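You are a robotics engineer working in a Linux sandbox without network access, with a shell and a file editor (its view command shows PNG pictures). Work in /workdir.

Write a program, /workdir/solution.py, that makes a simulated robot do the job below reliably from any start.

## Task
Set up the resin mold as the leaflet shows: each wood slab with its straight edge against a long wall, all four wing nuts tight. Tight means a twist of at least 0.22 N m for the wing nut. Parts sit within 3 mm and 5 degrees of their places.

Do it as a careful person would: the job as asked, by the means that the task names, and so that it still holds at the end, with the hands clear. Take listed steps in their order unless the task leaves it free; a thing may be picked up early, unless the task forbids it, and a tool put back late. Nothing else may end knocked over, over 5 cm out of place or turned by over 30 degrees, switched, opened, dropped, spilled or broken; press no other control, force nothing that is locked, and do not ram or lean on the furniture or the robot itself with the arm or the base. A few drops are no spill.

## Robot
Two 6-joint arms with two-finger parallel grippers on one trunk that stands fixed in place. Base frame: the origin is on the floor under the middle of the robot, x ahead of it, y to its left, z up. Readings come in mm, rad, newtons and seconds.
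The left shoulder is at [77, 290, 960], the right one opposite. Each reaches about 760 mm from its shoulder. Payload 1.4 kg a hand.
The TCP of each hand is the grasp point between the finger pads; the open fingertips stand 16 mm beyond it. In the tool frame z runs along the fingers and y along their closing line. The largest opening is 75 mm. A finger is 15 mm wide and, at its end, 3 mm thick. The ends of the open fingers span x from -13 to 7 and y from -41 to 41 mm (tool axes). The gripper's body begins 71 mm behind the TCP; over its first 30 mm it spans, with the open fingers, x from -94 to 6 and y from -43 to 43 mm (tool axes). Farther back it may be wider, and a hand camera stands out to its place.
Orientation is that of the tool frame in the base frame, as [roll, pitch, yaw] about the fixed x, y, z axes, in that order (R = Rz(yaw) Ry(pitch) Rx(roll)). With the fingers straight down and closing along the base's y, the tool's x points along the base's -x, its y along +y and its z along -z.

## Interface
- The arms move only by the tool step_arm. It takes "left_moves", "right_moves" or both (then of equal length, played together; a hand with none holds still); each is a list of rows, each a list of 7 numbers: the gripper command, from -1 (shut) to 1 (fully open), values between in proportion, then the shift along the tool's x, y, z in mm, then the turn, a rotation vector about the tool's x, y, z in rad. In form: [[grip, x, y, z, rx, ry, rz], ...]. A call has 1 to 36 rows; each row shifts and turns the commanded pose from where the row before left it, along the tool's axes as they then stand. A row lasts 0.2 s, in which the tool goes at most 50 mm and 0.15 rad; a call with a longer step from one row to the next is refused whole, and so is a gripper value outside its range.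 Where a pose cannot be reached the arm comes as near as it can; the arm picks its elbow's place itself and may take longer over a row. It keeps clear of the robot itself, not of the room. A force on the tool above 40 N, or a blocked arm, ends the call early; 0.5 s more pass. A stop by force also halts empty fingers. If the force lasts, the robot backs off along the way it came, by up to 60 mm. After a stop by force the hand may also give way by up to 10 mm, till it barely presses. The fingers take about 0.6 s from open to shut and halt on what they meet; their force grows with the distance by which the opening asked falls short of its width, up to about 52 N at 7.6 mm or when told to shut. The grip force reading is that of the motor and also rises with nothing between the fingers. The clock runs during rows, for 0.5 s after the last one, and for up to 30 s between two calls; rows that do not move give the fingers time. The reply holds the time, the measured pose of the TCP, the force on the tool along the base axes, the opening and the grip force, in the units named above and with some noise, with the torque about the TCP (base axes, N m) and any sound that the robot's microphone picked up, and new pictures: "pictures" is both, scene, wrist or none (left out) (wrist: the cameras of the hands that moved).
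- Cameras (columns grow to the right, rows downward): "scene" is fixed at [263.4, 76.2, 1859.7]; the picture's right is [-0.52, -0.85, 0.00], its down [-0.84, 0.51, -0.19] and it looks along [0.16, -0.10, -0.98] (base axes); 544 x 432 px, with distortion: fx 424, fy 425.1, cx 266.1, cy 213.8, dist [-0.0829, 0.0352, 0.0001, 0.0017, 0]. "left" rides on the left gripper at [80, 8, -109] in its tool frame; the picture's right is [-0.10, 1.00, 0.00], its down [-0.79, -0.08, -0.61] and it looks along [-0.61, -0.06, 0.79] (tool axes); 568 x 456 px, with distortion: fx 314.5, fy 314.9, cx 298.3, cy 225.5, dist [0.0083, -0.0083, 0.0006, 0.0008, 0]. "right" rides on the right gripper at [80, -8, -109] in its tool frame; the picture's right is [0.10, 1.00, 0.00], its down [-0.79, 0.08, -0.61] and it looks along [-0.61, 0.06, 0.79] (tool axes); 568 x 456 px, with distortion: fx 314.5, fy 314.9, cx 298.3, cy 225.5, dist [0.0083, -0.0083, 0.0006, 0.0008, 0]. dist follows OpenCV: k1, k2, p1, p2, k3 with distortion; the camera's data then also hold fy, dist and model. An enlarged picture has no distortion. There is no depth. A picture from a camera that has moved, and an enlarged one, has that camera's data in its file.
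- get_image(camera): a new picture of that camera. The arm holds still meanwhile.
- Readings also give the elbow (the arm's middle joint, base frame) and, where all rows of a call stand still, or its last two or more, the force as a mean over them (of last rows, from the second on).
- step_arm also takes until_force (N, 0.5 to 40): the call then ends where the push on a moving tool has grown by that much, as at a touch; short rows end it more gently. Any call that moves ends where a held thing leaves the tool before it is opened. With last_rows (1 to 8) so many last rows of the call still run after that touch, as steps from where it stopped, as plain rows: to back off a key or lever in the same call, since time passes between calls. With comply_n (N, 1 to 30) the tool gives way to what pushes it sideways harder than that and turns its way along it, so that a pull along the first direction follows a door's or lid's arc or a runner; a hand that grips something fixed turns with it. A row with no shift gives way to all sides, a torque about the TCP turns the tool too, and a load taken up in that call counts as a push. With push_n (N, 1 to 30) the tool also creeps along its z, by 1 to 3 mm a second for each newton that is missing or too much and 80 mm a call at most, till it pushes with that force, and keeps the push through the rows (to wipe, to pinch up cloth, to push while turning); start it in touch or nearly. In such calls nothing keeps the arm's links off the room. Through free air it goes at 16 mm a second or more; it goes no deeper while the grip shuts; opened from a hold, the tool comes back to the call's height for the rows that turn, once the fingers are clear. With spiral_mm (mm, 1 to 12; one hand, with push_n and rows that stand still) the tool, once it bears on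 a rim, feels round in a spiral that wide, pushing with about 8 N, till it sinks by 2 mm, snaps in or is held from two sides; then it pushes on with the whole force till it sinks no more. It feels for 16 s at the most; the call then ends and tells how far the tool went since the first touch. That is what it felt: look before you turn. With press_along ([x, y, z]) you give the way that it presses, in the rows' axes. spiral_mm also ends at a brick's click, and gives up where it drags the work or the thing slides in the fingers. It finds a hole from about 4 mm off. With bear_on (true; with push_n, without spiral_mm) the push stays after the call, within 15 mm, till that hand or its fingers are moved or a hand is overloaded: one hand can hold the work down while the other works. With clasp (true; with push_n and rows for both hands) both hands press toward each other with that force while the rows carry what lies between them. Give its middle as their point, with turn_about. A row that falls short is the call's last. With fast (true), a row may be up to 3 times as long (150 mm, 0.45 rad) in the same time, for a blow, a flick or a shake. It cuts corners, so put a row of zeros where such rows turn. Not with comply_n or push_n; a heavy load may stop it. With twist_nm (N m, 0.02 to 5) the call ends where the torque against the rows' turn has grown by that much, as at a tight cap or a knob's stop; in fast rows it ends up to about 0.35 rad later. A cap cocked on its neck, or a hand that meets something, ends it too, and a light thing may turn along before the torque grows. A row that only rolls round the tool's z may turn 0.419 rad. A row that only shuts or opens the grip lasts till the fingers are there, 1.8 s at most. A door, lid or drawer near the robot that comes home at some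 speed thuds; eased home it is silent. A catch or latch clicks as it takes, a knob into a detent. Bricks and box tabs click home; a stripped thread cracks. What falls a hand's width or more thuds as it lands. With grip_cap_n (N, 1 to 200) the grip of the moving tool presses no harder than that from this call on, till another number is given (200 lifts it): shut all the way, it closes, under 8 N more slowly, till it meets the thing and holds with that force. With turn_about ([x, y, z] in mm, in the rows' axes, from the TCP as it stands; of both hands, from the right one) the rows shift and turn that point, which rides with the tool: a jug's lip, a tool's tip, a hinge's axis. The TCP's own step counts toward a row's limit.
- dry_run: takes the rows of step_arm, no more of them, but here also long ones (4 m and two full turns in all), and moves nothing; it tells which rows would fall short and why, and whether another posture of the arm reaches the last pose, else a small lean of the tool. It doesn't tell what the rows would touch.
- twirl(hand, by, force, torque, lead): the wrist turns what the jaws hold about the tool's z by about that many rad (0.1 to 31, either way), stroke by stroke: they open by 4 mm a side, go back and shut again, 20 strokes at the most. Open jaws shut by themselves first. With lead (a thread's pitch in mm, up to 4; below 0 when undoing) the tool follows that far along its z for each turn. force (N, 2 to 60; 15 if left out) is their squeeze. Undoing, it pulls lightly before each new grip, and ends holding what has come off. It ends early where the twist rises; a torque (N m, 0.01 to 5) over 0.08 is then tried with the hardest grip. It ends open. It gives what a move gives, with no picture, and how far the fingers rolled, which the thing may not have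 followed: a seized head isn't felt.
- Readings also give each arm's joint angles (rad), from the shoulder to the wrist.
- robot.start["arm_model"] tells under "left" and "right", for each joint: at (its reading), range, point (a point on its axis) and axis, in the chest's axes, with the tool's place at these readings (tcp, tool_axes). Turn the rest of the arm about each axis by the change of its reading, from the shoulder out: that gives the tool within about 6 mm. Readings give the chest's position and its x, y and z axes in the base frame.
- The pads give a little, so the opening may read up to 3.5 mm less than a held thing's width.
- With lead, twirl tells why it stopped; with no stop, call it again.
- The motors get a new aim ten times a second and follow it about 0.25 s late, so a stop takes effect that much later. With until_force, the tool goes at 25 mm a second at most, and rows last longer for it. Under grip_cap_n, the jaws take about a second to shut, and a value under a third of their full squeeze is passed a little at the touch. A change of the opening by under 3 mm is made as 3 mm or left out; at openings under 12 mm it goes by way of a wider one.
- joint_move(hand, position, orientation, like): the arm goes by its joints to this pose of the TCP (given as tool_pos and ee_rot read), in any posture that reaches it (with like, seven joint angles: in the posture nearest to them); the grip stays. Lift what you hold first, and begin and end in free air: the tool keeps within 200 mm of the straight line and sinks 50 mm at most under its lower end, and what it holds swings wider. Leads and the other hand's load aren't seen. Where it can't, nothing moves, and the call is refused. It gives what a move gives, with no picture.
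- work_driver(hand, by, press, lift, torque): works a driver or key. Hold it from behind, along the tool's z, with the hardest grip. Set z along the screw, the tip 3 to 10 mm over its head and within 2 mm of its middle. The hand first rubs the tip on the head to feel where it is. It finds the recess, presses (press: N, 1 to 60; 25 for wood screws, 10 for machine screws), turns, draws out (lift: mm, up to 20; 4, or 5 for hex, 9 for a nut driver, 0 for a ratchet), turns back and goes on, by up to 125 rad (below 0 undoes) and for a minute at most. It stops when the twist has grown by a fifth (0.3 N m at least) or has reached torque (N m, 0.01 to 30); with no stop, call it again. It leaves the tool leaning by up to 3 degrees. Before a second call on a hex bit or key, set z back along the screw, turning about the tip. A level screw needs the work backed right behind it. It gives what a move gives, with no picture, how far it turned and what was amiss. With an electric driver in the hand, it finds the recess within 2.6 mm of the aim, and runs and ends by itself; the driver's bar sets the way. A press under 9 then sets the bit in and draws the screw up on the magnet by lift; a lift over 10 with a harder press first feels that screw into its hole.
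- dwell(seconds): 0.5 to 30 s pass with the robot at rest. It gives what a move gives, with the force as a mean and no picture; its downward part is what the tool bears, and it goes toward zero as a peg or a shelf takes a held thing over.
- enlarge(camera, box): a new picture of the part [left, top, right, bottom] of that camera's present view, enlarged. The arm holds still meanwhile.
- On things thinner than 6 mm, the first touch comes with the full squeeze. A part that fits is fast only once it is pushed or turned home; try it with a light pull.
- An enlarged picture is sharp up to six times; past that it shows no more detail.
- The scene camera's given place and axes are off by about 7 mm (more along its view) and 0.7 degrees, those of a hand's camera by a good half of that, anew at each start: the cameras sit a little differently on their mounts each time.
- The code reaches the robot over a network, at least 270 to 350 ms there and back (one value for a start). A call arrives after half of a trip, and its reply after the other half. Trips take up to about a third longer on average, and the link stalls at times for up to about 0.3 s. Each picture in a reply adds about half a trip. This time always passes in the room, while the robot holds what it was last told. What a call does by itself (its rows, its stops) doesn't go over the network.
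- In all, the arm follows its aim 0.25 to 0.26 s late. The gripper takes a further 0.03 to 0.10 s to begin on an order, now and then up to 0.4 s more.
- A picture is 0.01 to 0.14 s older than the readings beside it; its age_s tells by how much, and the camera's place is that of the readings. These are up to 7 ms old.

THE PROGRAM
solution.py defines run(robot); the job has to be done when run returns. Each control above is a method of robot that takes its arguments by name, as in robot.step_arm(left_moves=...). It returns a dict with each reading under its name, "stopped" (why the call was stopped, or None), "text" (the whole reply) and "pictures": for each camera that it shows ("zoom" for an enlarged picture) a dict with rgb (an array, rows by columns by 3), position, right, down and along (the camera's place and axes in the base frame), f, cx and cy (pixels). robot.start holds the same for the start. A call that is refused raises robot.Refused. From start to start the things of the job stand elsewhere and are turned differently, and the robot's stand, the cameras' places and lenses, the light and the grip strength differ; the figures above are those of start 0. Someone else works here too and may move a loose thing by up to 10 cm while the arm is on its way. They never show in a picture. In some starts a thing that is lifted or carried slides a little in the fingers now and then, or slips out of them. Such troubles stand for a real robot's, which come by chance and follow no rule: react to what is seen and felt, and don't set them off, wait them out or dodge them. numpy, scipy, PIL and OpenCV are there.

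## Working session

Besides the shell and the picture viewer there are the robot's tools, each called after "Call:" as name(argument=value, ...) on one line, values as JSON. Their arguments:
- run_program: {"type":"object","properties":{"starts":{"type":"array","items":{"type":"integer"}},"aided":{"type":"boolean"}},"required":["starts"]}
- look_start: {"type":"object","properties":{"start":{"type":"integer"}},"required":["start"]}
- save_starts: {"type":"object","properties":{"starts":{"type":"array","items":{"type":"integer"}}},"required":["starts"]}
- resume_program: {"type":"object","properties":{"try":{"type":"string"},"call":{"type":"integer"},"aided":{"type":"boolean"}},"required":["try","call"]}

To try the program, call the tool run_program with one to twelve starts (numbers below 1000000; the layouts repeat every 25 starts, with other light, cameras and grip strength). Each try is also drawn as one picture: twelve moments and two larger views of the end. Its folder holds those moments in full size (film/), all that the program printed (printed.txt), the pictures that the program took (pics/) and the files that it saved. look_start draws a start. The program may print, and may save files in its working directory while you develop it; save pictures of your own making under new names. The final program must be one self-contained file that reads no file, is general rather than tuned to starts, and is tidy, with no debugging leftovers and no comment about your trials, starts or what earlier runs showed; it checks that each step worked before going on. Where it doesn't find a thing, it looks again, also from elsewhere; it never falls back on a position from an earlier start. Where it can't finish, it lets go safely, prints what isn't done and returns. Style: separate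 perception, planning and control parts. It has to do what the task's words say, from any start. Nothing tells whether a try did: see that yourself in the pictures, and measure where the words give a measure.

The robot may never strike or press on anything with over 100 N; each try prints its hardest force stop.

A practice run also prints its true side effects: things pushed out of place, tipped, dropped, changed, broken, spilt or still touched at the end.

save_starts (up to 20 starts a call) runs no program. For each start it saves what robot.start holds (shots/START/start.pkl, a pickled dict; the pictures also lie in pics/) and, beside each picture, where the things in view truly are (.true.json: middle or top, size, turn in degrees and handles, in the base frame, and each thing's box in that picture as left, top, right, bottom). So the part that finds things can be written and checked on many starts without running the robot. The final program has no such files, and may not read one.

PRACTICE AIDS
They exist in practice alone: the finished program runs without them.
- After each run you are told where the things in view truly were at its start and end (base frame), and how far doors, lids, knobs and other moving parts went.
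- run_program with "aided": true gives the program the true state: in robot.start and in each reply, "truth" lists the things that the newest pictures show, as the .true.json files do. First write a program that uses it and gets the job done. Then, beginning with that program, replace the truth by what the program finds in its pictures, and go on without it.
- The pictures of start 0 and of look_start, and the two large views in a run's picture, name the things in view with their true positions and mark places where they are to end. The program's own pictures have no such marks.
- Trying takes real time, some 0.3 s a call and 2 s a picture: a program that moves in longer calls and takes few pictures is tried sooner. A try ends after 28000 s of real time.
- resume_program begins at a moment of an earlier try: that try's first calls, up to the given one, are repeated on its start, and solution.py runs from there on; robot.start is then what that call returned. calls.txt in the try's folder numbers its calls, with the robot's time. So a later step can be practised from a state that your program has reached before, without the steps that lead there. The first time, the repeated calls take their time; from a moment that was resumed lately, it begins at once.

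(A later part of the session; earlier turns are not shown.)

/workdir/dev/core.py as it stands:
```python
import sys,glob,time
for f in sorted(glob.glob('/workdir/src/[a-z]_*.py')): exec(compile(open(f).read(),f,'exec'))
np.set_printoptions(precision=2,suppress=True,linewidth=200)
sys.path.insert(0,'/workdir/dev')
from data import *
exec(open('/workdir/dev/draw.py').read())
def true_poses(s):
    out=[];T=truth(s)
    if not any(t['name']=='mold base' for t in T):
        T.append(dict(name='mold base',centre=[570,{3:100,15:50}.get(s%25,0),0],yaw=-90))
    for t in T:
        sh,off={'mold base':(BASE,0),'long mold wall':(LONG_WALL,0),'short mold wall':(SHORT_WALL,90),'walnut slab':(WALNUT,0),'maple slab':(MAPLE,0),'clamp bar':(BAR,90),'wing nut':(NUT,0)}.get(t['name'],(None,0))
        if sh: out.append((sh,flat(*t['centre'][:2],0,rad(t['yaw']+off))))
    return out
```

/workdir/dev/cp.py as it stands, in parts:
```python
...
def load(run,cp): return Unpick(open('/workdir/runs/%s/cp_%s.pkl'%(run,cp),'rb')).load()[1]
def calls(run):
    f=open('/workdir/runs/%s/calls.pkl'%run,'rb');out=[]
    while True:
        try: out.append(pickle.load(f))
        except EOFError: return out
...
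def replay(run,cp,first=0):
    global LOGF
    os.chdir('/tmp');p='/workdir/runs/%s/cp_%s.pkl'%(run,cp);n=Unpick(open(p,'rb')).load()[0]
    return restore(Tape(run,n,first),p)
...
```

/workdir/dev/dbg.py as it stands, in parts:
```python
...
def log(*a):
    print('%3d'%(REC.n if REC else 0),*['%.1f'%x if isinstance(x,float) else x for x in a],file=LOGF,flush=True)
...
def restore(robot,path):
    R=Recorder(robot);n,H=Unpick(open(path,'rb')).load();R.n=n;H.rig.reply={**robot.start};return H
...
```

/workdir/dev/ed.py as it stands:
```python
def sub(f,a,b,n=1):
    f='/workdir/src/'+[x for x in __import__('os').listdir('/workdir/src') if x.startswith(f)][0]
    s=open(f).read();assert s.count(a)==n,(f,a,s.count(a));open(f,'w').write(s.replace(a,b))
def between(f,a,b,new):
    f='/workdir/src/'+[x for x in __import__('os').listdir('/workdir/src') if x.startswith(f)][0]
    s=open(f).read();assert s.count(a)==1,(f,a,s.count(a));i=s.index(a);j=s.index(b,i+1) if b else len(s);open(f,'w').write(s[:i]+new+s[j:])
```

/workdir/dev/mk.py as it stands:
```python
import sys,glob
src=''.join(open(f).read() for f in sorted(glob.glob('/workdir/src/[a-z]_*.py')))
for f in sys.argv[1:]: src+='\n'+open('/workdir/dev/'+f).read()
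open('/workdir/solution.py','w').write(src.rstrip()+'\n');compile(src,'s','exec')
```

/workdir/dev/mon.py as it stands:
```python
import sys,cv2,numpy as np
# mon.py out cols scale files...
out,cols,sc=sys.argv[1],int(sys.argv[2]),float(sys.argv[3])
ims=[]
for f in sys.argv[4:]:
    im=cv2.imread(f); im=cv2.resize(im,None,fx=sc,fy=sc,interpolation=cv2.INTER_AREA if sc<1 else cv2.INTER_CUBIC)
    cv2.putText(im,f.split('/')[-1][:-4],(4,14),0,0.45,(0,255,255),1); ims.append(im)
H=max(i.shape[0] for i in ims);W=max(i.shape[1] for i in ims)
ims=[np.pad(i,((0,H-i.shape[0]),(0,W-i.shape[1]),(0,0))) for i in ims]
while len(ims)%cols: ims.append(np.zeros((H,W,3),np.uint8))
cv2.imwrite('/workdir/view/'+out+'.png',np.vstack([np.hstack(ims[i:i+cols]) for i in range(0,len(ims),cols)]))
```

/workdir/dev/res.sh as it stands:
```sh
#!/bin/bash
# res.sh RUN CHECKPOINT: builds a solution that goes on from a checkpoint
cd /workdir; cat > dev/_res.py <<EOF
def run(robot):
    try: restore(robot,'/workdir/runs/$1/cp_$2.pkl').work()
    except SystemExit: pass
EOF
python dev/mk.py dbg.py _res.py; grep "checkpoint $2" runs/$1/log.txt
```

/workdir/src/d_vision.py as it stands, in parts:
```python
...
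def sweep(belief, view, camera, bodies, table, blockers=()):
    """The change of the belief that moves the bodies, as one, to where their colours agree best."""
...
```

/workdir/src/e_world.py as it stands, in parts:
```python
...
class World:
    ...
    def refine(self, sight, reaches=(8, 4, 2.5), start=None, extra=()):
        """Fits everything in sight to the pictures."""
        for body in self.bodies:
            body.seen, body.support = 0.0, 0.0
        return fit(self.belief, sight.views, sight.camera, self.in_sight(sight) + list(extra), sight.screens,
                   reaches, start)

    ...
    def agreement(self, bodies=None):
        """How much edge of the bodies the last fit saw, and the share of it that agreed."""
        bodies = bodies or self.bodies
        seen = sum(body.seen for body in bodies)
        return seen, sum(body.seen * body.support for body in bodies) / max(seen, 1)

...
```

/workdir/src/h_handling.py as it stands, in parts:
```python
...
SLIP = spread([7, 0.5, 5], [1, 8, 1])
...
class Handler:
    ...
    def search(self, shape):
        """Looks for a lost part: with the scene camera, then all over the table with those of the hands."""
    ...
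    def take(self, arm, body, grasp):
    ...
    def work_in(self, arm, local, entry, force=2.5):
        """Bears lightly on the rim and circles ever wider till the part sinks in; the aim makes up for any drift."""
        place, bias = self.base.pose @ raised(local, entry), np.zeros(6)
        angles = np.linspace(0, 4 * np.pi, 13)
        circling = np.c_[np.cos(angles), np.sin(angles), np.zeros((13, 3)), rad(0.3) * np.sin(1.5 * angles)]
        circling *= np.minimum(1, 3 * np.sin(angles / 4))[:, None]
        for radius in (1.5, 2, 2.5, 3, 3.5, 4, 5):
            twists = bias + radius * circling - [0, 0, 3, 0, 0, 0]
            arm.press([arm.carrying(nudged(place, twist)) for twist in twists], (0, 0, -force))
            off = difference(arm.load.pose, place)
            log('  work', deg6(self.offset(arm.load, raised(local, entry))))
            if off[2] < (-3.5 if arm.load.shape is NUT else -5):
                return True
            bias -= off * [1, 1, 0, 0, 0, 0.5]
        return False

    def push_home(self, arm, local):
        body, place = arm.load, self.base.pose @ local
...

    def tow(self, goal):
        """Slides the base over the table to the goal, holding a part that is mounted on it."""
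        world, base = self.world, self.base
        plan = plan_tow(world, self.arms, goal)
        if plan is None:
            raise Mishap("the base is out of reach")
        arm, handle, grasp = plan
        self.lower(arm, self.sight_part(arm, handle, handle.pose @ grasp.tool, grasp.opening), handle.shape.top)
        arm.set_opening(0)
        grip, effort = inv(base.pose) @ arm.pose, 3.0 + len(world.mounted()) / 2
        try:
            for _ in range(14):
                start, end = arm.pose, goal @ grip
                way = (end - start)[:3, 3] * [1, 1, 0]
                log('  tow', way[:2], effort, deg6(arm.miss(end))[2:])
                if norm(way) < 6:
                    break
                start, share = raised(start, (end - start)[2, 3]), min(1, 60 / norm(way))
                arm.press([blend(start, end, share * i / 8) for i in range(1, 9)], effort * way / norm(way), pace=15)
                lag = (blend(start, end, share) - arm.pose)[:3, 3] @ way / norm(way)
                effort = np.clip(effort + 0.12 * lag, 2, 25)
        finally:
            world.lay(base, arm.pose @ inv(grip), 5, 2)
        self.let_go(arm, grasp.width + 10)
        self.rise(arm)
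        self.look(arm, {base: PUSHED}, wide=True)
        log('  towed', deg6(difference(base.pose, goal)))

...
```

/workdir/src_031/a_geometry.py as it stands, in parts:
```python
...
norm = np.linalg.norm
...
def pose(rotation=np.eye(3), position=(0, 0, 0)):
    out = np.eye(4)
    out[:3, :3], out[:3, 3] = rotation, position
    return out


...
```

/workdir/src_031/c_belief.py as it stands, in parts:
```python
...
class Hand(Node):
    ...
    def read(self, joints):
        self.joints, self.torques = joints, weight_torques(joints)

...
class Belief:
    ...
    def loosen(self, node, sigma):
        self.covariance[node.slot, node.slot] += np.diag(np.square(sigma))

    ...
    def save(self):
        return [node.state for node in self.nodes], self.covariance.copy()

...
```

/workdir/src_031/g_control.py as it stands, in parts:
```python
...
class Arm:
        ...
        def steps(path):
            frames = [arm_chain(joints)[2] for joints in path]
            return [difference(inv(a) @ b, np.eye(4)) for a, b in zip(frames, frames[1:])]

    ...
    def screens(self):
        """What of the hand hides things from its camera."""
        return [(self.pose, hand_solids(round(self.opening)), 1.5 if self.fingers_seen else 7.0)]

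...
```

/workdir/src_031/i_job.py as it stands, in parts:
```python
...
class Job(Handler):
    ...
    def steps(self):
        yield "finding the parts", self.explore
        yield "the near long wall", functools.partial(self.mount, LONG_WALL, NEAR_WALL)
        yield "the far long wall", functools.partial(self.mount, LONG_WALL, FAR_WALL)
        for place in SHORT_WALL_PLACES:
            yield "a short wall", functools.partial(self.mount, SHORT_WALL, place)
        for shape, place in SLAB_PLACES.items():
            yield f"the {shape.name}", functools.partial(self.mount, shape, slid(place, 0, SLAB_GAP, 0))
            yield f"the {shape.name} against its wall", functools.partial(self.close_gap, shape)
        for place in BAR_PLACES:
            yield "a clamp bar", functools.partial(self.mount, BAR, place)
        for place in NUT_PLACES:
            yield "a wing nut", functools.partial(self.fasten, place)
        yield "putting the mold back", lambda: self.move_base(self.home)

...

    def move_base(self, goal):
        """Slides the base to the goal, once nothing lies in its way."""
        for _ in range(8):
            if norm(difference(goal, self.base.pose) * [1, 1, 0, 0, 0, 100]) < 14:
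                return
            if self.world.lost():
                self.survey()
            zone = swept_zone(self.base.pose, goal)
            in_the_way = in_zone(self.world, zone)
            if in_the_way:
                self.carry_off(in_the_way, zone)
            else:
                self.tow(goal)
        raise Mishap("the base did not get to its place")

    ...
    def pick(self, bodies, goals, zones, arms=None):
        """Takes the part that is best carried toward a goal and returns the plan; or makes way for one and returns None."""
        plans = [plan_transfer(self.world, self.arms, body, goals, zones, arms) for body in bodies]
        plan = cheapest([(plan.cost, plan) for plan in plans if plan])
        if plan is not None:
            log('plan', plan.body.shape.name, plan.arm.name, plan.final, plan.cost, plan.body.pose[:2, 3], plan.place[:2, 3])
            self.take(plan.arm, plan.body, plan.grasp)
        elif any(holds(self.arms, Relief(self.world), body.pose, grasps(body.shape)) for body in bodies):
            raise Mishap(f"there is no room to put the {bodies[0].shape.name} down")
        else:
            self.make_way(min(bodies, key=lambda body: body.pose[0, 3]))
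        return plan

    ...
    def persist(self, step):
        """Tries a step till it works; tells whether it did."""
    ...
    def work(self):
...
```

```bash
cd /workdir && awk '$1>=95 && $1<=150' runs/031_start38/log.txt | grep -v " try " | cut -c1-150 | head -90
```

```text
 95    look l 526 0.95 
 95   mounted short wall [-0.  -0.6 -0.   0.  -0.  -0.2] 173.2 0.9
 95 checkpoint 04
 95 STEP 4 a short wall
 95 plan short wall left True 0.0 [353.7 -13. ] [401.1  77.2]
 96    look l 534 0.92 
100   lower [ 0.1  0.5  0.2  0.2  0.2 -0.2]
101   shut 11.1 12.0
102    look l 422 0.99 
102   held [-1.2 -0.  -0.1 -0.  -0.  -0. ]
103    look l 511 0.99 
104    look l 501 0.99 
104   line [ 2.7  0.3  0.6 -0.2  0.2 -0.2]
105    look l 594 0.99 
105   line [-0.6  1.  -1.3 -0.1  0.3  0.3]
106   work [-1.8  1.7 -2.9  0.2  0.7  0.1]
107   work [-1.6  1.2 -3.6  0.6  1.3  0. ]
108   work [-0.7 -0.2 -3.5  0.6  1.1 -0.1]
109   work [ 0.1  0.4 -3.3  1.   1.2  0. ]
110   work [-0.6 -1.3 -3.   0.5  1.  -0.4]
111   work [-0.9 -0.5 -3.4  0.5  1.1  0. ]
112   work [ 0.4  0.3 -3.1  0.2  0.9  0. ]
115    look l 610 0.96 
116    look l 587 0.98 
116   line [ 0.4 -0.5  1.8 -0.1 -0.4 -0.1]
117   work [-2.1  1.1 -2.4 -0.2  0.5  0.3]
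118   work [-2.2  0.6 -3.4  0.1  1.2 -0.1]
119   work [-0.6  1.  -3.4  0.2  1.3  0. ]
120   work [-0.6  0.6 -3.4  0.6  1.4 -0.2]
121   work [ 0.   0.1 -3.6  0.6  1.5 -0.2]
122   work [-0.7 -1.1 -3.2  0.4  1.1  0.1]
123   work [-0.7 -1.5 -3.6  0.3  1.3 -0.1]
125 MISHAP the short wall did not go in
128    look l 610 0.94 
130   down [-1.3  1.5 -2.2  0.4  0.4 -0.1]
133    look l 684 0.85 win 97 0.70
133 plan short wall left True 0.0 [394.5  12.3] [402.   76.5]
134    look l 691 0.89 
138   lower [-0.4  0.2 -2.   0.2 -0.1 -0.1]
139   shut 11.1 12.0
140    look l 651 0.92 
140   held [-0.9 -0.   3.4 -0.   0.3  0.2]
141    look l 513 0.99 
142    look l 508 0.99 
142   line [ 0.9  0.   0.8 -0.2 -0.2  0. ]
143   work [-2.6  0.9 -3.3  0.2  1.   0.3]
144   work [-1.7  1.4 -3.7  0.3  1.1  0.1]
145   work [-0.1  0.4 -3.   0.5  1.2 -0.2]
146   work [ 1.  -0.6 -3.5  0.5  1.1 -0.1]
147   work [-0.3 -0.5 -3.   0.4  1.   0.1]
148   work [-0.3  0.3 -3.7  0.6  1.2 -0.1]
149   work [ 0.4  0.1 -3.7  0.5  1.4  0.1]
```

```bash
cd /workdir && awk '$1>=150 && $1<=175' runs/031_start38/log.txt | grep -v " try " | cut -c1-150 | head -40; awk '$1>=80 && $1<=95' runs/031_start38/log.txt | grep -E "line|work|home"; python dev/mon.py a 2 0.9 runs/031_start38/ov/105.jpg runs/031_start38/ov/116.jpg
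```

```text
152    look l 576 0.97 
153    look l 509 0.99 
153   line [ 0.6  0.3  2.5 -0.  -0.4 -0.1]
154   work [-2.4  2.6 -3.4  0.1  1.   0.2]
155   work [-1.1  1.2 -3.5  0.6  1.1  0. ]
156   work [-1.4 -0.8 -3.7  0.5  1.3 -0.1]
157   work [ 1.3 -0.4 -3.8  0.3  1.   0.2]
158   work [ 0.1  0.1 -3.8  0.4  1.1 -0.1]
159   work [-1.4 -0.3 -3.9  0.3  1.2 -0.2]
160   work [ 0.3  0.5 -3.9  0.4  1.2  0.1]
162 MISHAP the short wall did not go in
165    look l 616 0.95 
167   down [ 0.3  2.1 -1.6  0.2  0.1  0.3]
170    look l 684 0.84 sho 193 0.69
170 plan short wall left True 0.0 [396.1  11.2] [401.7  76.4]
171    look l 635 0.88 
173   lower [-1.4  0.9 -1.6  0.3 -0.1  0.1]
174   shut 11.1 12.0
175    look l 596 0.94 
175   held [ 0.4 -0.1  1.8 -0.1 -0.8 -0.2]
 90   line [-0.2 -0.1  1.2  0.1 -0.1  0.1]
 91   work [-1.1  0.8 -8.4  0.1  0.3 -0. ]
 92   home [-0.6  0.5  0.1 -0.1  0.1  0.1]
```

View /workdir/view/a.png

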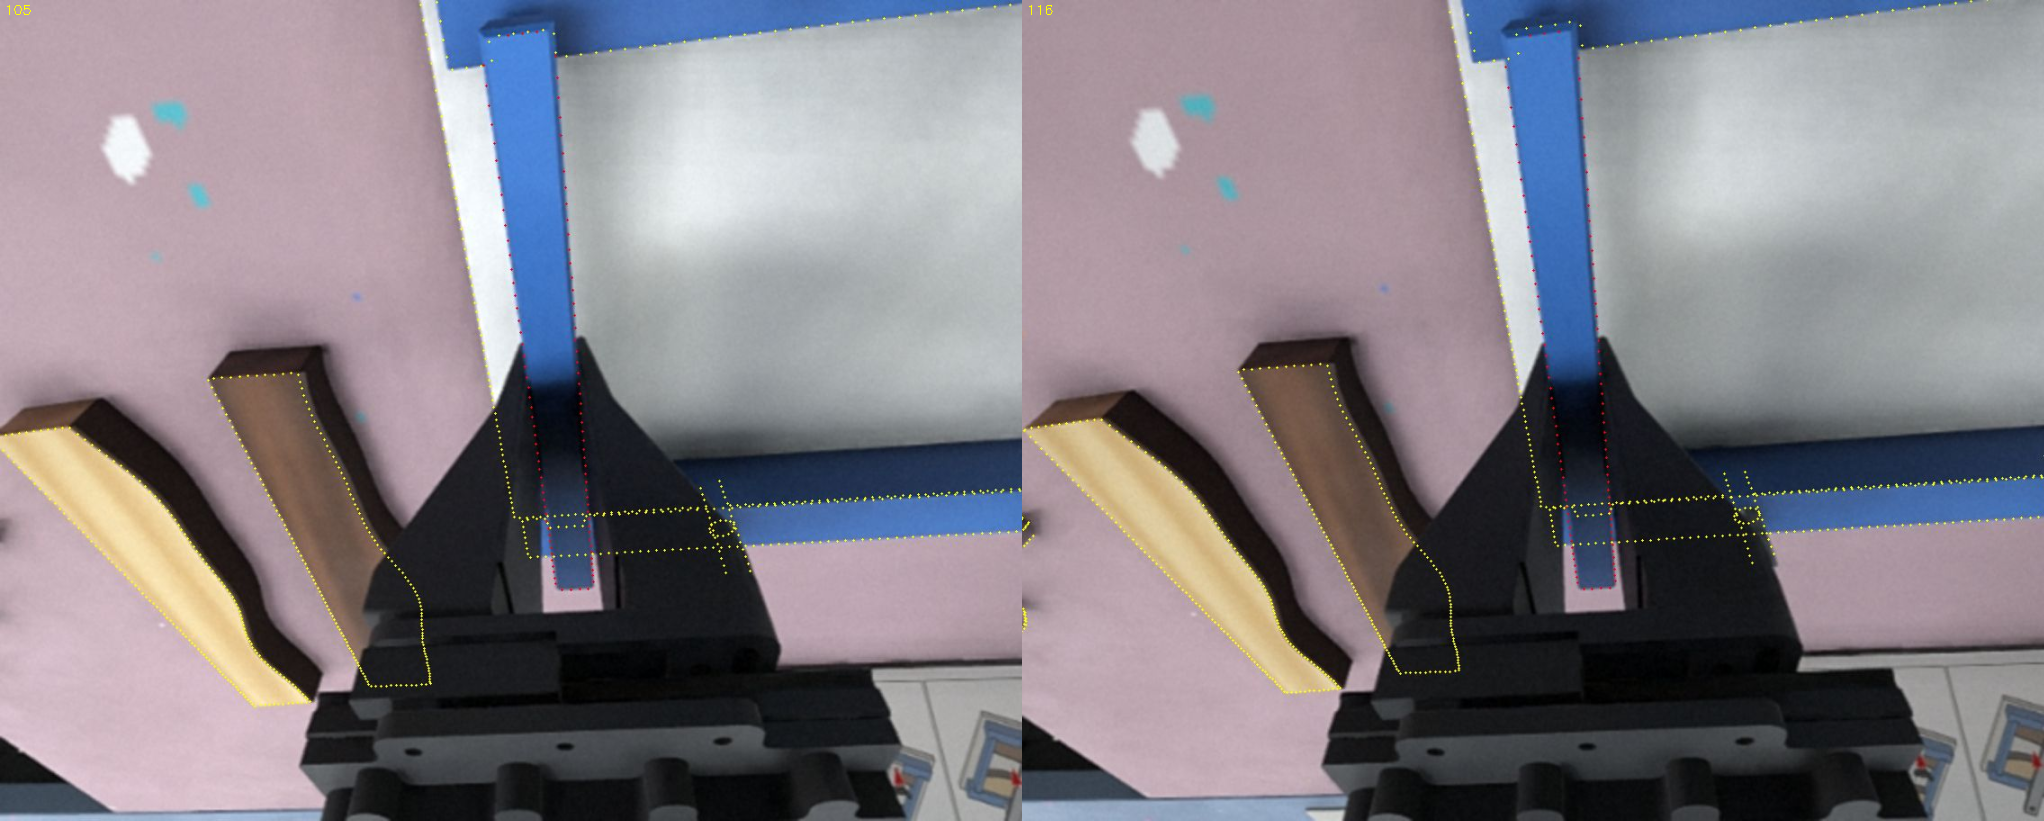

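```bash
cd /workdir && awk '$1>=175 && $1<=215' runs/031_start38/log.txt | grep -E "line|work|home|MISH|mounted|STEP" | head -24; cat > dev/works.py <<'EOF'
import glob,re,sys,collections
st=collections.defaultdict(list)
for f in sorted(glob.glob('/workdir/runs/*/log.txt')):
    if f.split('/')[3][:3]<sys.argv[1]: continue
    step=None;n=collections.Counter()
    for l in open(f):
        m=re.search(r'STEP (\d+)',l)
        if m: step=int(m[1])
        if '  work ' in l: n[step]+=1
    for k,v in n.items(): st[k].append(v)
for k in sorted(st,key=lambda k:k or 0): print(k,' '.join(map(str,st[k])))
EOF
python dev/works.py 020
```

```text
177   line [ 3.4 -1.1  2.  -0.1 -1.6 -0.3]
178   line [-1.3  0.7 -0.4  0.3  0.2  0.1]
179   line [-0.5  0.9 -0.4  0.1  0.3  0.1]
180   work [ -0.1   1.2 -10.2   0.    0.1   0.1]
181   home [-0.6  0.1 -0.5  0.1  0.1  0.3]
184   mounted short wall [-0.   0.6 -0.  -0.   0.   0.2] 170.3 0.9
184 STEP 5 the walnut slab
193   line [-1.   1.   0.5  0.3  0.3  0.2]
194   line [-1.3 -2.  -2.5 -0.5  0.3  0.2]
195   line [ 0.3  0.2 -0.7 -0.1 -0.  -0.1]
196   work [-2.5 -3.3 -6.6 -0.6  0.6  0.3]
197   home [-1.2 -1.9 -0.3 -0.4  0.2 -0.2]
200   mounted walnut slab [ 0.6 -1.7  0.   0.  -0.  -0.3] 152.4 1.0
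200 STEP 6 the walnut slab against its wall
206 STEP 7 the maple slab
1 1 1 1 1 1 1 1 2 1 1 1 1 1 2 1 2
2 1 1 1 1 1 1 1 1
3 1 1 1 1 1 1 1 1 1 1 1 1 1 1 1 13
4 4 1 6 1 1 1 1 2 5 29 7 1 1 5 1 1
5 4 1 2 1 1 1 2 1 1 2 1 1 1 1 1
6 1 1 1 1 1 1 1
7 1 1 1 1 1 1 1 1
8 1 1 1 1 1 1 1
9 1 1 1 1 1 1 1 1
10 1 1 1 1 1 1 1 1 1 8 1 1 1 1 1
11 1 1 1 1 1 1 1 1 1 1 1 1 1 2 1
12 1 1 1 1 1 1 1 6
13 1 1 2 1 1 1 7 1 1 3 1 1 1
14 1 1 1 7 3 1 1 2 1 2 1 3 1
15 1 1 1 1 1 1
16 3 1 1 1 5 4
```

```bash
cd /workdir && cat > dev/works2.py <<'EOF'
import glob,re,sys,collections
for f in sorted(glob.glob('/workdir/runs/*/log.txt')):
    if f.split('/')[3][:3]<sys.argv[1]: continue
    step=None;cur=[];name=''
    for l in open(f):
        m=re.search(r'STEP (\d+) (.*)',l)
        if m: step=m[0][5:]
        if '  work ' in l: cur.append(l.split('work')[1].strip().replace('  ',' '))
        elif cur:
            if len(cur)>=4 and 'start38' not in f: print(f.split('/')[3],step,'\n  ',' '.join(cur))
            cur=[]
EOF
python dev/works2.py 022
```

```text
023_start26 4 a short wall 
   [-5.8 0.7 -1.8 0.1 1.2 0. ] [ 1.2 -0.9 -4.5 0.1 0.9 -0.1] [ 0.7 -0.4 -4.7 -0.1 0.5 0.2] [-0.2 1.2 -5.5 -0.2 0.8 -0.1]
023_start26 5 a short wall 
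   [ 1.8 -0.7 -2.6 0.1 -0.4 0.1] [ 0.3 -2.6 -2.8 -0.3 -0.5 -0.2] [-0.3 -0.3 -2.6 -0.6 -0.5 0.2] [-1.8 -0.6 -7.3 -0.7 -0.1 0.2]
023_start37 4 a short wall 
   [-2.8 1.1 -3.7 0.  0.7 0.1] [-1.4 0.7 -4.1 0.2 0.9 0.1] [-1.2 -0.1 -4.  0.3 1. -0.2] [ 0.5 0. -4.3 0.3 1.1 0.1] [-1.2 -0.1 -4.1 0.3 0.9 0.1] [ 4. -0. -7.  0.4 0.5 0.1]
023_start41 14 a wing nut 
   [-0.3 2.9 -1.  0.5 0.  0. ] [-0.4 2.5 -0.9 0.9 0.5 0.1] [-0.1 1.9 -0.7 1.6 0.3 -0. ] [-0.4 1. -0.7 1.7 0.3 -0.2] [-0.5 0.4 -0.7 1.5 0.6 0.1] [ 0. -0.2 -0.8 1.5 0.4 -0. ] [ 1.6 0.1 -6.2 2. -0.2 -0.5]
023_start44 16 a wing nut 
   [ 0.8 -2.5 -0.7 -0.2 -0.3 0.1] [ 0.1 -2.5 -0.7 -0.8 -0.3 -0. ] [ 0.1 -1.5 -0.6 -1.1 -0.2 -0.4] [ 0.3 -1.2 -0.4 -1.4 -0.3 -0.1] [-1.3 0.1 -6.5 -1.4 -0.2 -0.5]
023_start46 16 a wing nut 
   [ 0.2 2.2 -0.4 0.4 0.2 -0.1] [-0.2 1.8 0.2 0.6 0.2 0.1] [ 0.4 -0.8 -0.6 0.9 0.2 0.2] [ 0.4 -0.7 -5.9 0.7 0.1 -0.2]
031_start37 4 a short wall 
   [-2.4 -1.4 -3.3 -0.1 0.3 0.2] [-0.7 -0.4 -3.8 -0.3 0.7 -0. ] [ 0.5 0.3 -3.8 -0.4 0.7 -0.1] [ 0.3 0.1 -3.9 -0.2 0.6 0.1] [ 0.2 -1.2 -9. -0.6 0.7 -0. ]
031_start37 13 a wing nut 
   [ 0.8 -1.4 0.3 -0.1 -0.1 0.2] [ 0.4 -1.1 0.3 -0.5 -0.1 0.4] [ 0.1 -0.8 0.2 -0.7 -0.3 -0.1] [-0.4 -0.3 0.4 -1. -0.3 0. ] [-0.5 0.3 0.4 -0.7 -0.  0.1] [ 0.8 0.3 0.4 -0.7 -0.4 -0. ] [ 2.1 0.8 -5.5 -0.6 -0.5 0.3]
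031_start41 4 a short wall 
   [ 0.3 -0.2 -2.5 0.1 0.  0.1] [ 0.8 -0.5 -3. -0.2 -0.2 -0.1] [ 0.4 0.4 -3.3 -0. -0.4 -0. ] [ 0.2 0.1 -3.5 0.2 -0.5 0.1] [ 0.6 -0. -3.8 0.1 -0.7 -0.1] [-0.6 0.6 -3.8 -0. -0.9 0. ] [-0.9 0.4 -7.3 0.2 -0.3 0.2]
031_start41 10 a clamp bar 
   [ 1.6 2.5 3.1 0.7 -0.3 -0.4] [ 1.4 2.2 3.2 1. -0.3 -0.5] [ 1.2 1.5 3.4 1.6 -0.4 -0.5] [ 1.3 0.9 3.6 1.5 -0.8 -0.4] [ 1.7 0.8 3.5 1.4 -1. -0.2] [ 1.7 0.3 3.5 1.3 -1.2 -0.1] [ 1.4 -3.8 3.4 0.8 -1.5 0.3]
031_start55 4 a short wall 
   [-2.2 -0.3 -2.3 0.1 0.4 0.1] [-1.3 -0.9 -3. -0.  0.8 -0. ] [-1.4 -0.5 -3.3 -0.  1.1 0.4] [-1. -0.6 -3.8 -0.3 1.4 0.1] [ 0.7 -0.4 -10.  -0.7  0.9  0.1]
031_start71 3 a short wall 
   [-3.6 0.8 -1.  0.2 0.7 -0.1] [-3.5 0.3 -1.8 0.2 1.5 -0. ] [-2.7 -0.8 -2.5 0.1 2. -0.3] [-0.1 -0.3 -2.7 0.1 2.  0.2] [ 1.  0.3 -3.  0.3 2.2 -0. ] [ 0.8 0.3 -2.6 0.1 1.8 0. ] [-0.4 0.7 -2.  0.5 1.6 -0.1]
031_start71 3 a short wall 
   [-3.2 0. -0.8 -0.2 0.8 -0.1] [-3.2 0.4 -1.7 0.1 1.5 0.1] [-3.2 -0.7 -2.3 0.1 2.1 -0.3] [-1.7 0.3 -3.3 0.1 2.7 0.1] [-1.6 0.7 -3.1 0.  2.5 -0. ] [ 3. -0.1 -7.3 0.2 2.1 0.1]
031_start71 12 a wing nut 
   [-0.4 1.2 -0.2 0.2 0.2 0. ] [ 0.5 1.1 -0.2 0.3 0.1 -0.1] [-0.  0.8 -0.1 0.6 0.  0.3] [-0.4 0.4 0.1 0.5 0.2 -0.1] [0.5 0. 0.2 1. 0.2 0. ] [ 0.8 -0.6 -6.  0.7 -0.2 -0.1]
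```

```bash
cd /workdir && cat > dev/e1.py <<'EOF'
exec(open('/workdir/dev/ed.py').read())
sub('h_','''        """Bears lightly on the rim and circles ever wider till the part sinks in; the aim makes up for any drift."""
''','''        """Bears lightly on the rim and circles ever wider till the part sinks in.

        The aim makes up for any drift, and leads a part that goes between others toward its end that has dipped in.
        """
''')
sub('h_','''            bias -= off * [1, 1, 0, 0, 0, 0.5]
''','''            bias -= off * [1, 1, 0, 0, 0, 0.5]
            if not arm.load.shape.holes:
                bias[:2] -= np.clip(200 * arm.load.pose[2, 0], -2.5, 2.5) * arm.load.pose[:2, 0]
''')
sub('h_','''    def tow(self, goal):
        """Slides the base over the table to the goal, holding a part that is mounted on it."""''','''    def tow(self, goal, slack=6.0):
        """Slides the base over the table to within slack mm of the goal, holding a part that is mounted on it."""''')
sub('h_','if norm(way) < 6:','if norm(way) < slack:')
sub('i_','''    def move_base(self, goal):
        """Slides the base to the goal, once nothing lies in its way."""''','''    def move_base(self, goal, slack=14.0):
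        """Slides the base to within slack mm of the goal, once nothing lies in its way."""''')
sub('i_','[1, 1, 0, 0, 0, 100]) < 14:','[1, 1, 0, 0, 0, 100]) < slack:')
sub('i_','self.tow(goal)\n','self.tow(goal, 0.43 * slack)\n')
sub('i_','lambda: self.move_base(self.home)','lambda: self.move_base(self.home, 26)')
sub('i_','''            self.take(plan.arm, plan.body, plan.grasp)
''','''            plan.grasp.cost += 1  # if it fails, others come first
            self.take(plan.arm, plan.body, plan.grasp)
            plan.grasp.cost -= 1
''')
EOF
python dev/e1.py; bash dev/res.sh 031_start38 04; cat > dev/_res.py <<'EOF'
def run(robot):
    J=restore(robot,'/workdir/runs/031_start38/cp_04.pkl')
    J.persist(list(J.steps())[4][1])
EOF
python dev/mk.py dbg.py _res.py; grep "checkpoint 03" runs/031_start71/log.txt;  awk '$1>=200 && $1<=340' runs/031_start41/log.txt | grep -A40 "STEP 10" | grep -v " try " | cut -c1-120
```

```text
 95 checkpoint 04
 70 checkpoint 03
232 STEP 10 a clamp bar
233    look l 395 0.98 
235   lower [-1.9 -0.2 -2.4 -0.1  0.4 -0.2]
238    look l 184 0.76 
238   raked [-107.   -68.1    0. ] 0.8
238 plan clamp bar left True 0.7 [567.1 377.9] [419.8 -64.2]
239    look l 507 0.90 wal 11 0.65 win 41 0.67
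241   lower [ 2.2 -0.4  0.6 -0.  -0.2 -0.1]
242   shut 23.4 23.6
243    look l 509 0.82 
243   held [-0.4  0.1 -1.4 -0.1  0.2 -0.5]
244    look l 946 0.94 
245    look l 929 0.93 
245   line [ 1.3  2.2  2.6 -0.1 -0.1 -0.4]
246    look l 929 0.93 
246   line [ 1.2  2.5  2.3  0.2  0.1 -0.2]
247    look l 930 0.92 
247   line [ 1.1  2.6  2.1  0.3  0.3 -0.2]
248    look l 928 0.93 
248   line [ 1.1  2.4  2.5  0.4 -0.  -0.4]
249   work [ 1.6  2.5  3.1  0.7 -0.3 -0.4]
250   work [ 1.4  2.2  3.2  1.  -0.3 -0.5]
251   work [ 1.2  1.5  3.4  1.6 -0.4 -0.5]
252   work [ 1.3  0.9  3.6  1.5 -0.8 -0.4]
253   work [ 1.7  0.8  3.5  1.4 -1.  -0.2]
254   work [ 1.7  0.3  3.5  1.3 -1.2 -0.1]
255   work [ 1.4 -3.8  3.4  0.8 -1.5  0.3]
258    look l 1062 0.97 
259    look l 1041 0.96 
259   line [-1.9  0.3  0.5  0.5  0.4  0. ]
260    look l 1051 0.97 
260   line [ 0.3 -1.   0.6  0.1 -0.1  0. ]
261   work [ -0.2  -2.2 -10.   -0.3  -0.3   0.3]
262   home [-0.4 -0.6  0.2 -0.3 -0.2 -0.1]
265    look l 993 0.98 
265   mounted clamp bar [-0.1 -0.1  0.   0.  -0.  -0.1] 168.5 1.0
265 checkpoint 11
265 STEP 11 a wing nut
266    look l 1044 0.95 
269   lower [ 0.8  0.2  0.6 -0.1 -0.   0. ]
270   tow [  3.6 304.3] 7.0 [-0.1 -0.  -0.1 -1.5]
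```

Call:
resume_program(try="031_start38", call=95)

```text
start 38: the program ran to its end; ended at 297 s after 14 calls; force stops 0; side effects: none; picture: runs/032_start38/film.png
truly, at the start (base frame, mm): long mold wall middle [498.0, 396.0, 753.0], turned -5.0 degrees; short mold wall middle [372.0, 280.0, 753.0], turned 7.0 degrees; walnut slab middle [527.0, -14.0, 749.0], turned -1.0 degrees; clamp bar middle [407.0, 540.0, 749.0], turned 91.0 degrees; long mold wall middle [533.0, 471.0, 753.0], turned 3.0 degrees; short mold wall middle [382.0, 54.0, 753.0], turned 4.0 degrees; maple slab middle [544.0, -100.0, 749.0], turned 4.0 degrees; clamp bar middle [468.0, 600.0, 749.0], turned 79.0 degrees; wing nut middle [358.0, -194.0, 750.0], turned 20.0 degrees; wing nut middle [508.0, -201.0, 750.0], turned 116.0 degrees; wing nut middle [494.0, -291.0, 750.0], turned -34.0 degrees; wing nut middle [570.0, -256.0, 750.0], turned -116.0 degrees; mold base middle [520.0, 200.0, 772.0], turned -90.0 degrees; mold leaflet middle [755.0, 178.0, 873.0], turned -91.0 degrees
truly, at the end (base frame, mm): long mold wall middle [320.0, 199.0, 768.0], turned -90.0 degrees; short mold wall middle [400.0, 315.0, 768.0], turned -89.0 degrees; walnut slab middle [527.0, -14.0, 749.0], turned -1.0 degrees; clamp bar middle [407.0, 540.0, 749.0], turned 91.0 degrees; long mold wall middle [482.0, 200.0, 768.0], turned 91.0 degrees; short mold wall middle [402.0, 83.0, 768.0], turned -89.0 degrees; maple slab middle [544.0, -100.0, 749.0], turned 4.0 degrees; clamp bar middle [468.0, 600.0, 749.0], turned 79.0 degrees; wing nut middle [358.0, -194.0, 750.0], turned 20.0 degrees; wing nut middle [508.0, -201.0, 750.0], turned 116.0 degrees; wing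 nut middle [494.0, -291.0, 750.0], turned -34.0 degrees; wing nut middle [570.0, -256.0, 750.0], turned -116.0 degrees; mold base middle [401.0, 199.0, 772.0], turned -89.0 degrees; mold leaflet middle [755.0, 178.0, 873.0], turned -91.0 degrees
```

```bash
cd /workdir && grep -E "line|work|home|mounted" runs/032_start38/log.txt; cat > dev/t41.py <<'EOF'
exec(open('/workdir/dev/cp.py').read())
C=calls('031_start41');np.set_printoptions(precision=3)
for i in (243,244,245,246,248,249,255,256,257,258,259,260,261):
    n,k,d=C[i];print(i,n,np.array(d['left_joint angles']),d['left_tool_pos'],d['left_wrist_force'],d['right_tool_pos'])
print(C[248][2]['text'][:700])
EOF
python dev/t41.py
```

```text
102   line [-0.9  0.6 -0.2  0.3 -0.1 -0.3]
103   work [-3.   1.1 -3.4 -0.1  0.9  0.4]
104   work [-0.6  0.5 -3.9  0.3  1.2 -0.1]
105   work [ 2.8  1.  -9.2  0.6  1.1 -0. ]
106   home [-1.2 -0.9 -0.3  0.3  0.1  0.3]
109   mounted short wall [-0.   0.7 -0.  -0.   0.   0.3] 171.1 0.9
243 step_arm [-0.197  1.045  0.     1.018  0.951  1.258 -1.203] [560.6, 387.4, 784.6] [2.7, 0.6, -2.1] [191.8, -443.1, 932.0]
244 step_arm [0.815 0.904 0.    1.028 0.939 1.81  0.778] [418.2, -67.1, 850.6] [-0.2, -0.5, -0.7] [191.6, -443.2, 932.0]
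245 step_arm [0.829 0.92  0.    1.077 0.867 1.85  0.787] [419.1, -68.3, 831.5] [-0.7, -0.6, 2.3] [191.6, -443.3, 932.0]
246 step_arm [0.827 0.915 0.    1.089 0.857 1.85  0.792] [419.6, -67.9, 831.3] [-0.8, -1.1, 0.9] [191.6, -443.3, 932.0]
248 step_arm [0.824 0.915 0.    1.091 0.857 1.843 0.789] [419.6, -67.1, 830.7] [-3.6, 1.9, 1.2] [191.6, -443.3, 932.1]
249 step_arm [0.824 0.916 0.    1.101 0.845 1.836 0.789] [419.2, -67.2, 827.3] [-1.8, -1.7, 4.9] [191.6, -443.4, 932.1]
255 step_arm [0.808 0.913 0.    1.105 0.859 1.819 0.787] [419.7, -60.8, 827.4] [-0.4, -3.6, 6.2] [191.6, -443.5, 932.3]
256 step_arm [0.808 0.911 0.    1.105 0.859 1.815 0.785] [419.4, -61.4, 828.1] [-1.0, -0.3, 0.9] [191.6, -443.5, 932.3]
257 step_arm [0.803 0.906 0.    1.065 0.922 1.815 0.784] [419.5, -57.2, 840.1] [1.3, -1.2, -2.4] [191.6, -443.5, 932.3]
258 step_arm [0.817 0.901 0.    1.045 0.929 1.852 0.794] [420.9, -61.5, 847.7] [0.3, -0.2, -1.7] [191.6, -443.5, 932.3]
259 step_arm [0.845 0.869 0.    1.164 0.84  1.831 0.82 ] [402.7, -68.4, 832.4] [1.4, -2.1, -1.5] [191.6, -443.5, 932.3]
260 step_arm [0.846 0.871 0.    1.159 0.855 1.829 0.82 ] [400.8, -67.1, 832.4] [0.6, 0.5, -0.4] [191.6, -443.6, 932.3]
261 step_arm [0.845 0.895 0.    1.173 0.824 1.833 0.826] [401.2, -66.4, 817.8] [1.1, -1.8, -0.6] [191.6, -443.6, 932.4]
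clock: 701.8
left_tool_pos: [419.6, -67.1, 830.7]
left_ee_rot: [-3.128, 0.387, -3.136]
left_wrist_force: [-3.6, 1.9, 1.2]
left_ft_torque: [0.0, -0.11, -0.01]
left_grip_width: 23.1
left_finger_force: 60.3
left_joint angles: [0.824, 0.915, 0.0, 1.091, 0.857, 1.843, 0.789]
left_elbow: [216.0, 132.0, 1120.9]
right_tool_pos: [191.6, -443.3, 932.1]
right_ee_rot: [-3.065, -0.028, 2.302]
right_wrist_force: [-1.2, 0.1, 0.3]
right_ft_torque: [0.02, 0.01, 0.0]
right_grip_width: 0.0
right_finger_force: 42.3
right_joint angles: [-0.778, -0.077, 0.0, 2.1, 1.154, 1.646, 0.061]
right_elbow: [60.0, -300.0, 1222.8]
left joints allow a turn about the tool's z of: [2.967, -1.222]
chest position: [-0.0, 0.1, 960
```

```bash
cd /workdir && python dev/mon.py a 2 0.85 runs/031_start41/ov/244.jpg runs/031_start41/ov/248.jpg runs/031_start41/ov/258.jpg runs/031_start41/ov/260.jpg
```

```text
(no output)
```

View /workdir/view/a.png

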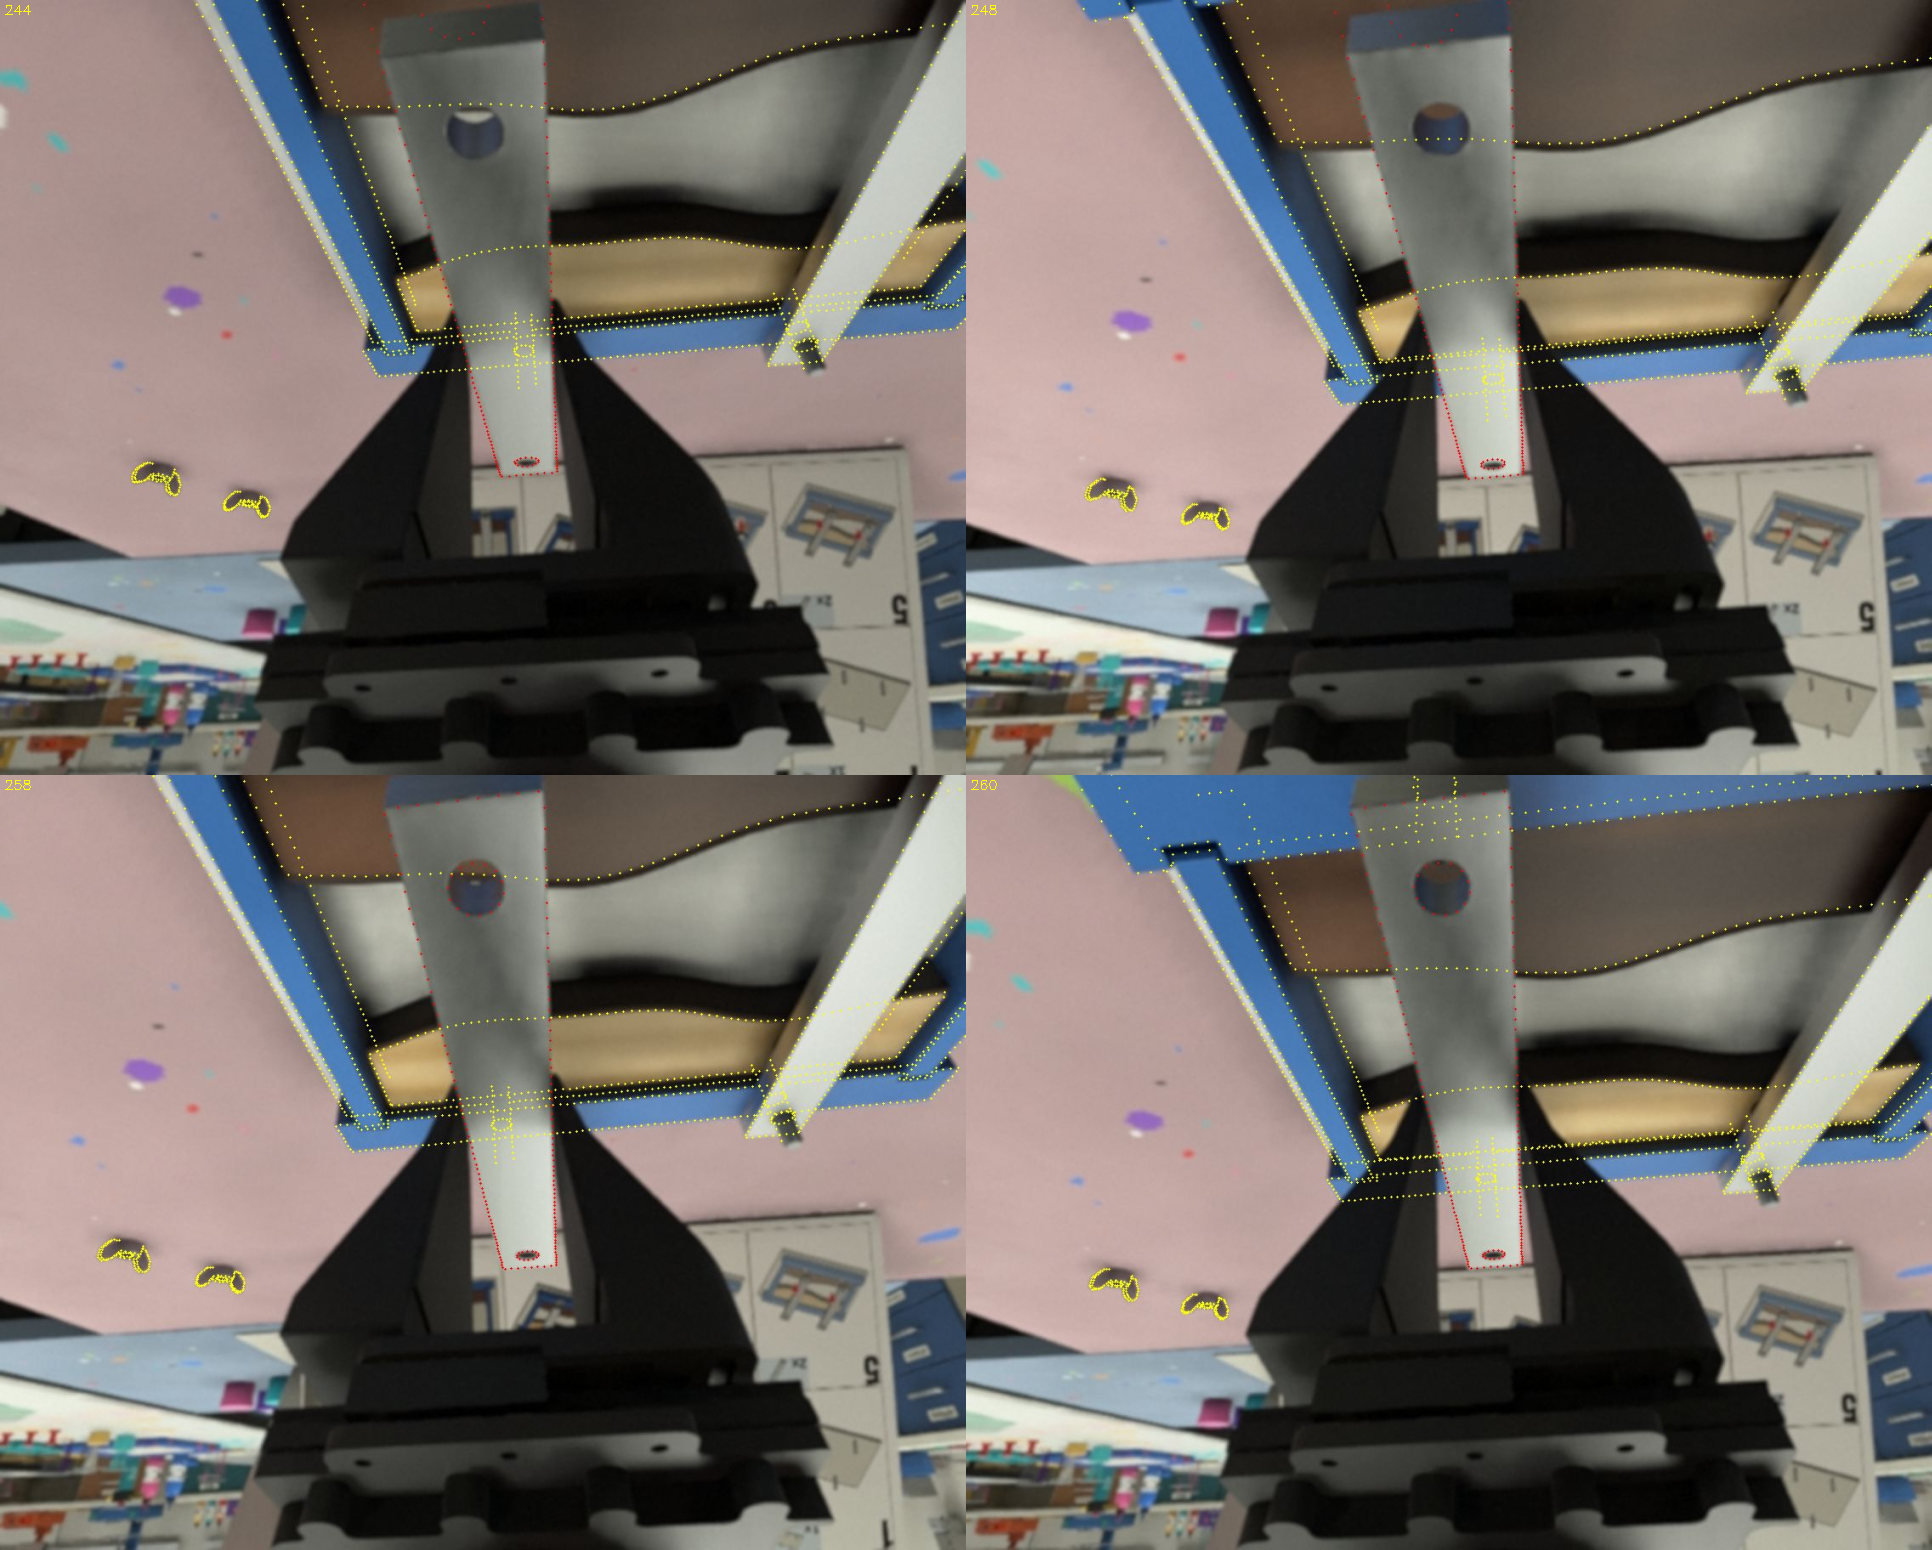

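```bash
cd /workdir && cat > dev/t41.py <<'EOF'
exec(open('/workdir/dev/cp.py').read())
J=replay('031_start41','10');W=J.world
class Stop(Exception): pass
def log_look(H,arm,s):
    b=arm.load
    if b is None: return
    print(REC.n,'sup %.2f'%b.support,b.state[:3,3],end=' -> ')
    sv=W.belief.save();tl=[(x.seen,x.support) for x in W.bodies]
    W.belief.loosen(b,SLIP)
    st=sweep(W.belief,s.views[0],s.camera,[b],s.table,s.screens());W.refine(s,start=st)
    print('%.2f'%b.support,b.state[:3,3],'%.0f %.3f'%W.agreement())
    W.belief.restore(sv)
    for x,t in zip(W.bodies,tl): x.seen,x.support=t
    if REC.n>259: raise Stop
try: J.work()
except (Stop,AssertionError): pass
EOF
python dev/t41.py
```

```text
243 sup 0.77 [ 4.9  0.1 21.3] -> 0.91 [-11.6   0.2  27.3] 551 0.875
244 sup 0.76 [ 5.5  0.2 22. ] -> 0.95 [-10.4   0.2  31.8] 973 0.972
245 sup 0.76 [ 4.4  0.2 22.6] -> 0.44 [-0.7  0.1 21.3] 933 0.854
246 sup 0.78 [ 4.3  0.2 22.7] -> 0.93 [-10.5   0.3  31.8] 949 0.967
247 sup 0.74 [ 4.2  0.2 22.7] -> 0.44 [-1.5  0.  20.4] 936 0.859
248 sup 0.75 [ 4.3  0.3 22.7] -> 0.94 [-10.6   0.3  31.9] 948 0.967
258 sup 0.94 [-11.9   0.2  30.8] -> 0.94 [-12.    0.2  30.9] 1053 0.969
259 sup 0.92 [-12.1   0.2  31.2] -> 0.93 [-12.2   0.2  31.3] 1031 0.964
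260 sup 0.95 [-12.1   0.2  31.4] -> 0.95 [-12.1   0.1  31.4] 1040 0.972
```

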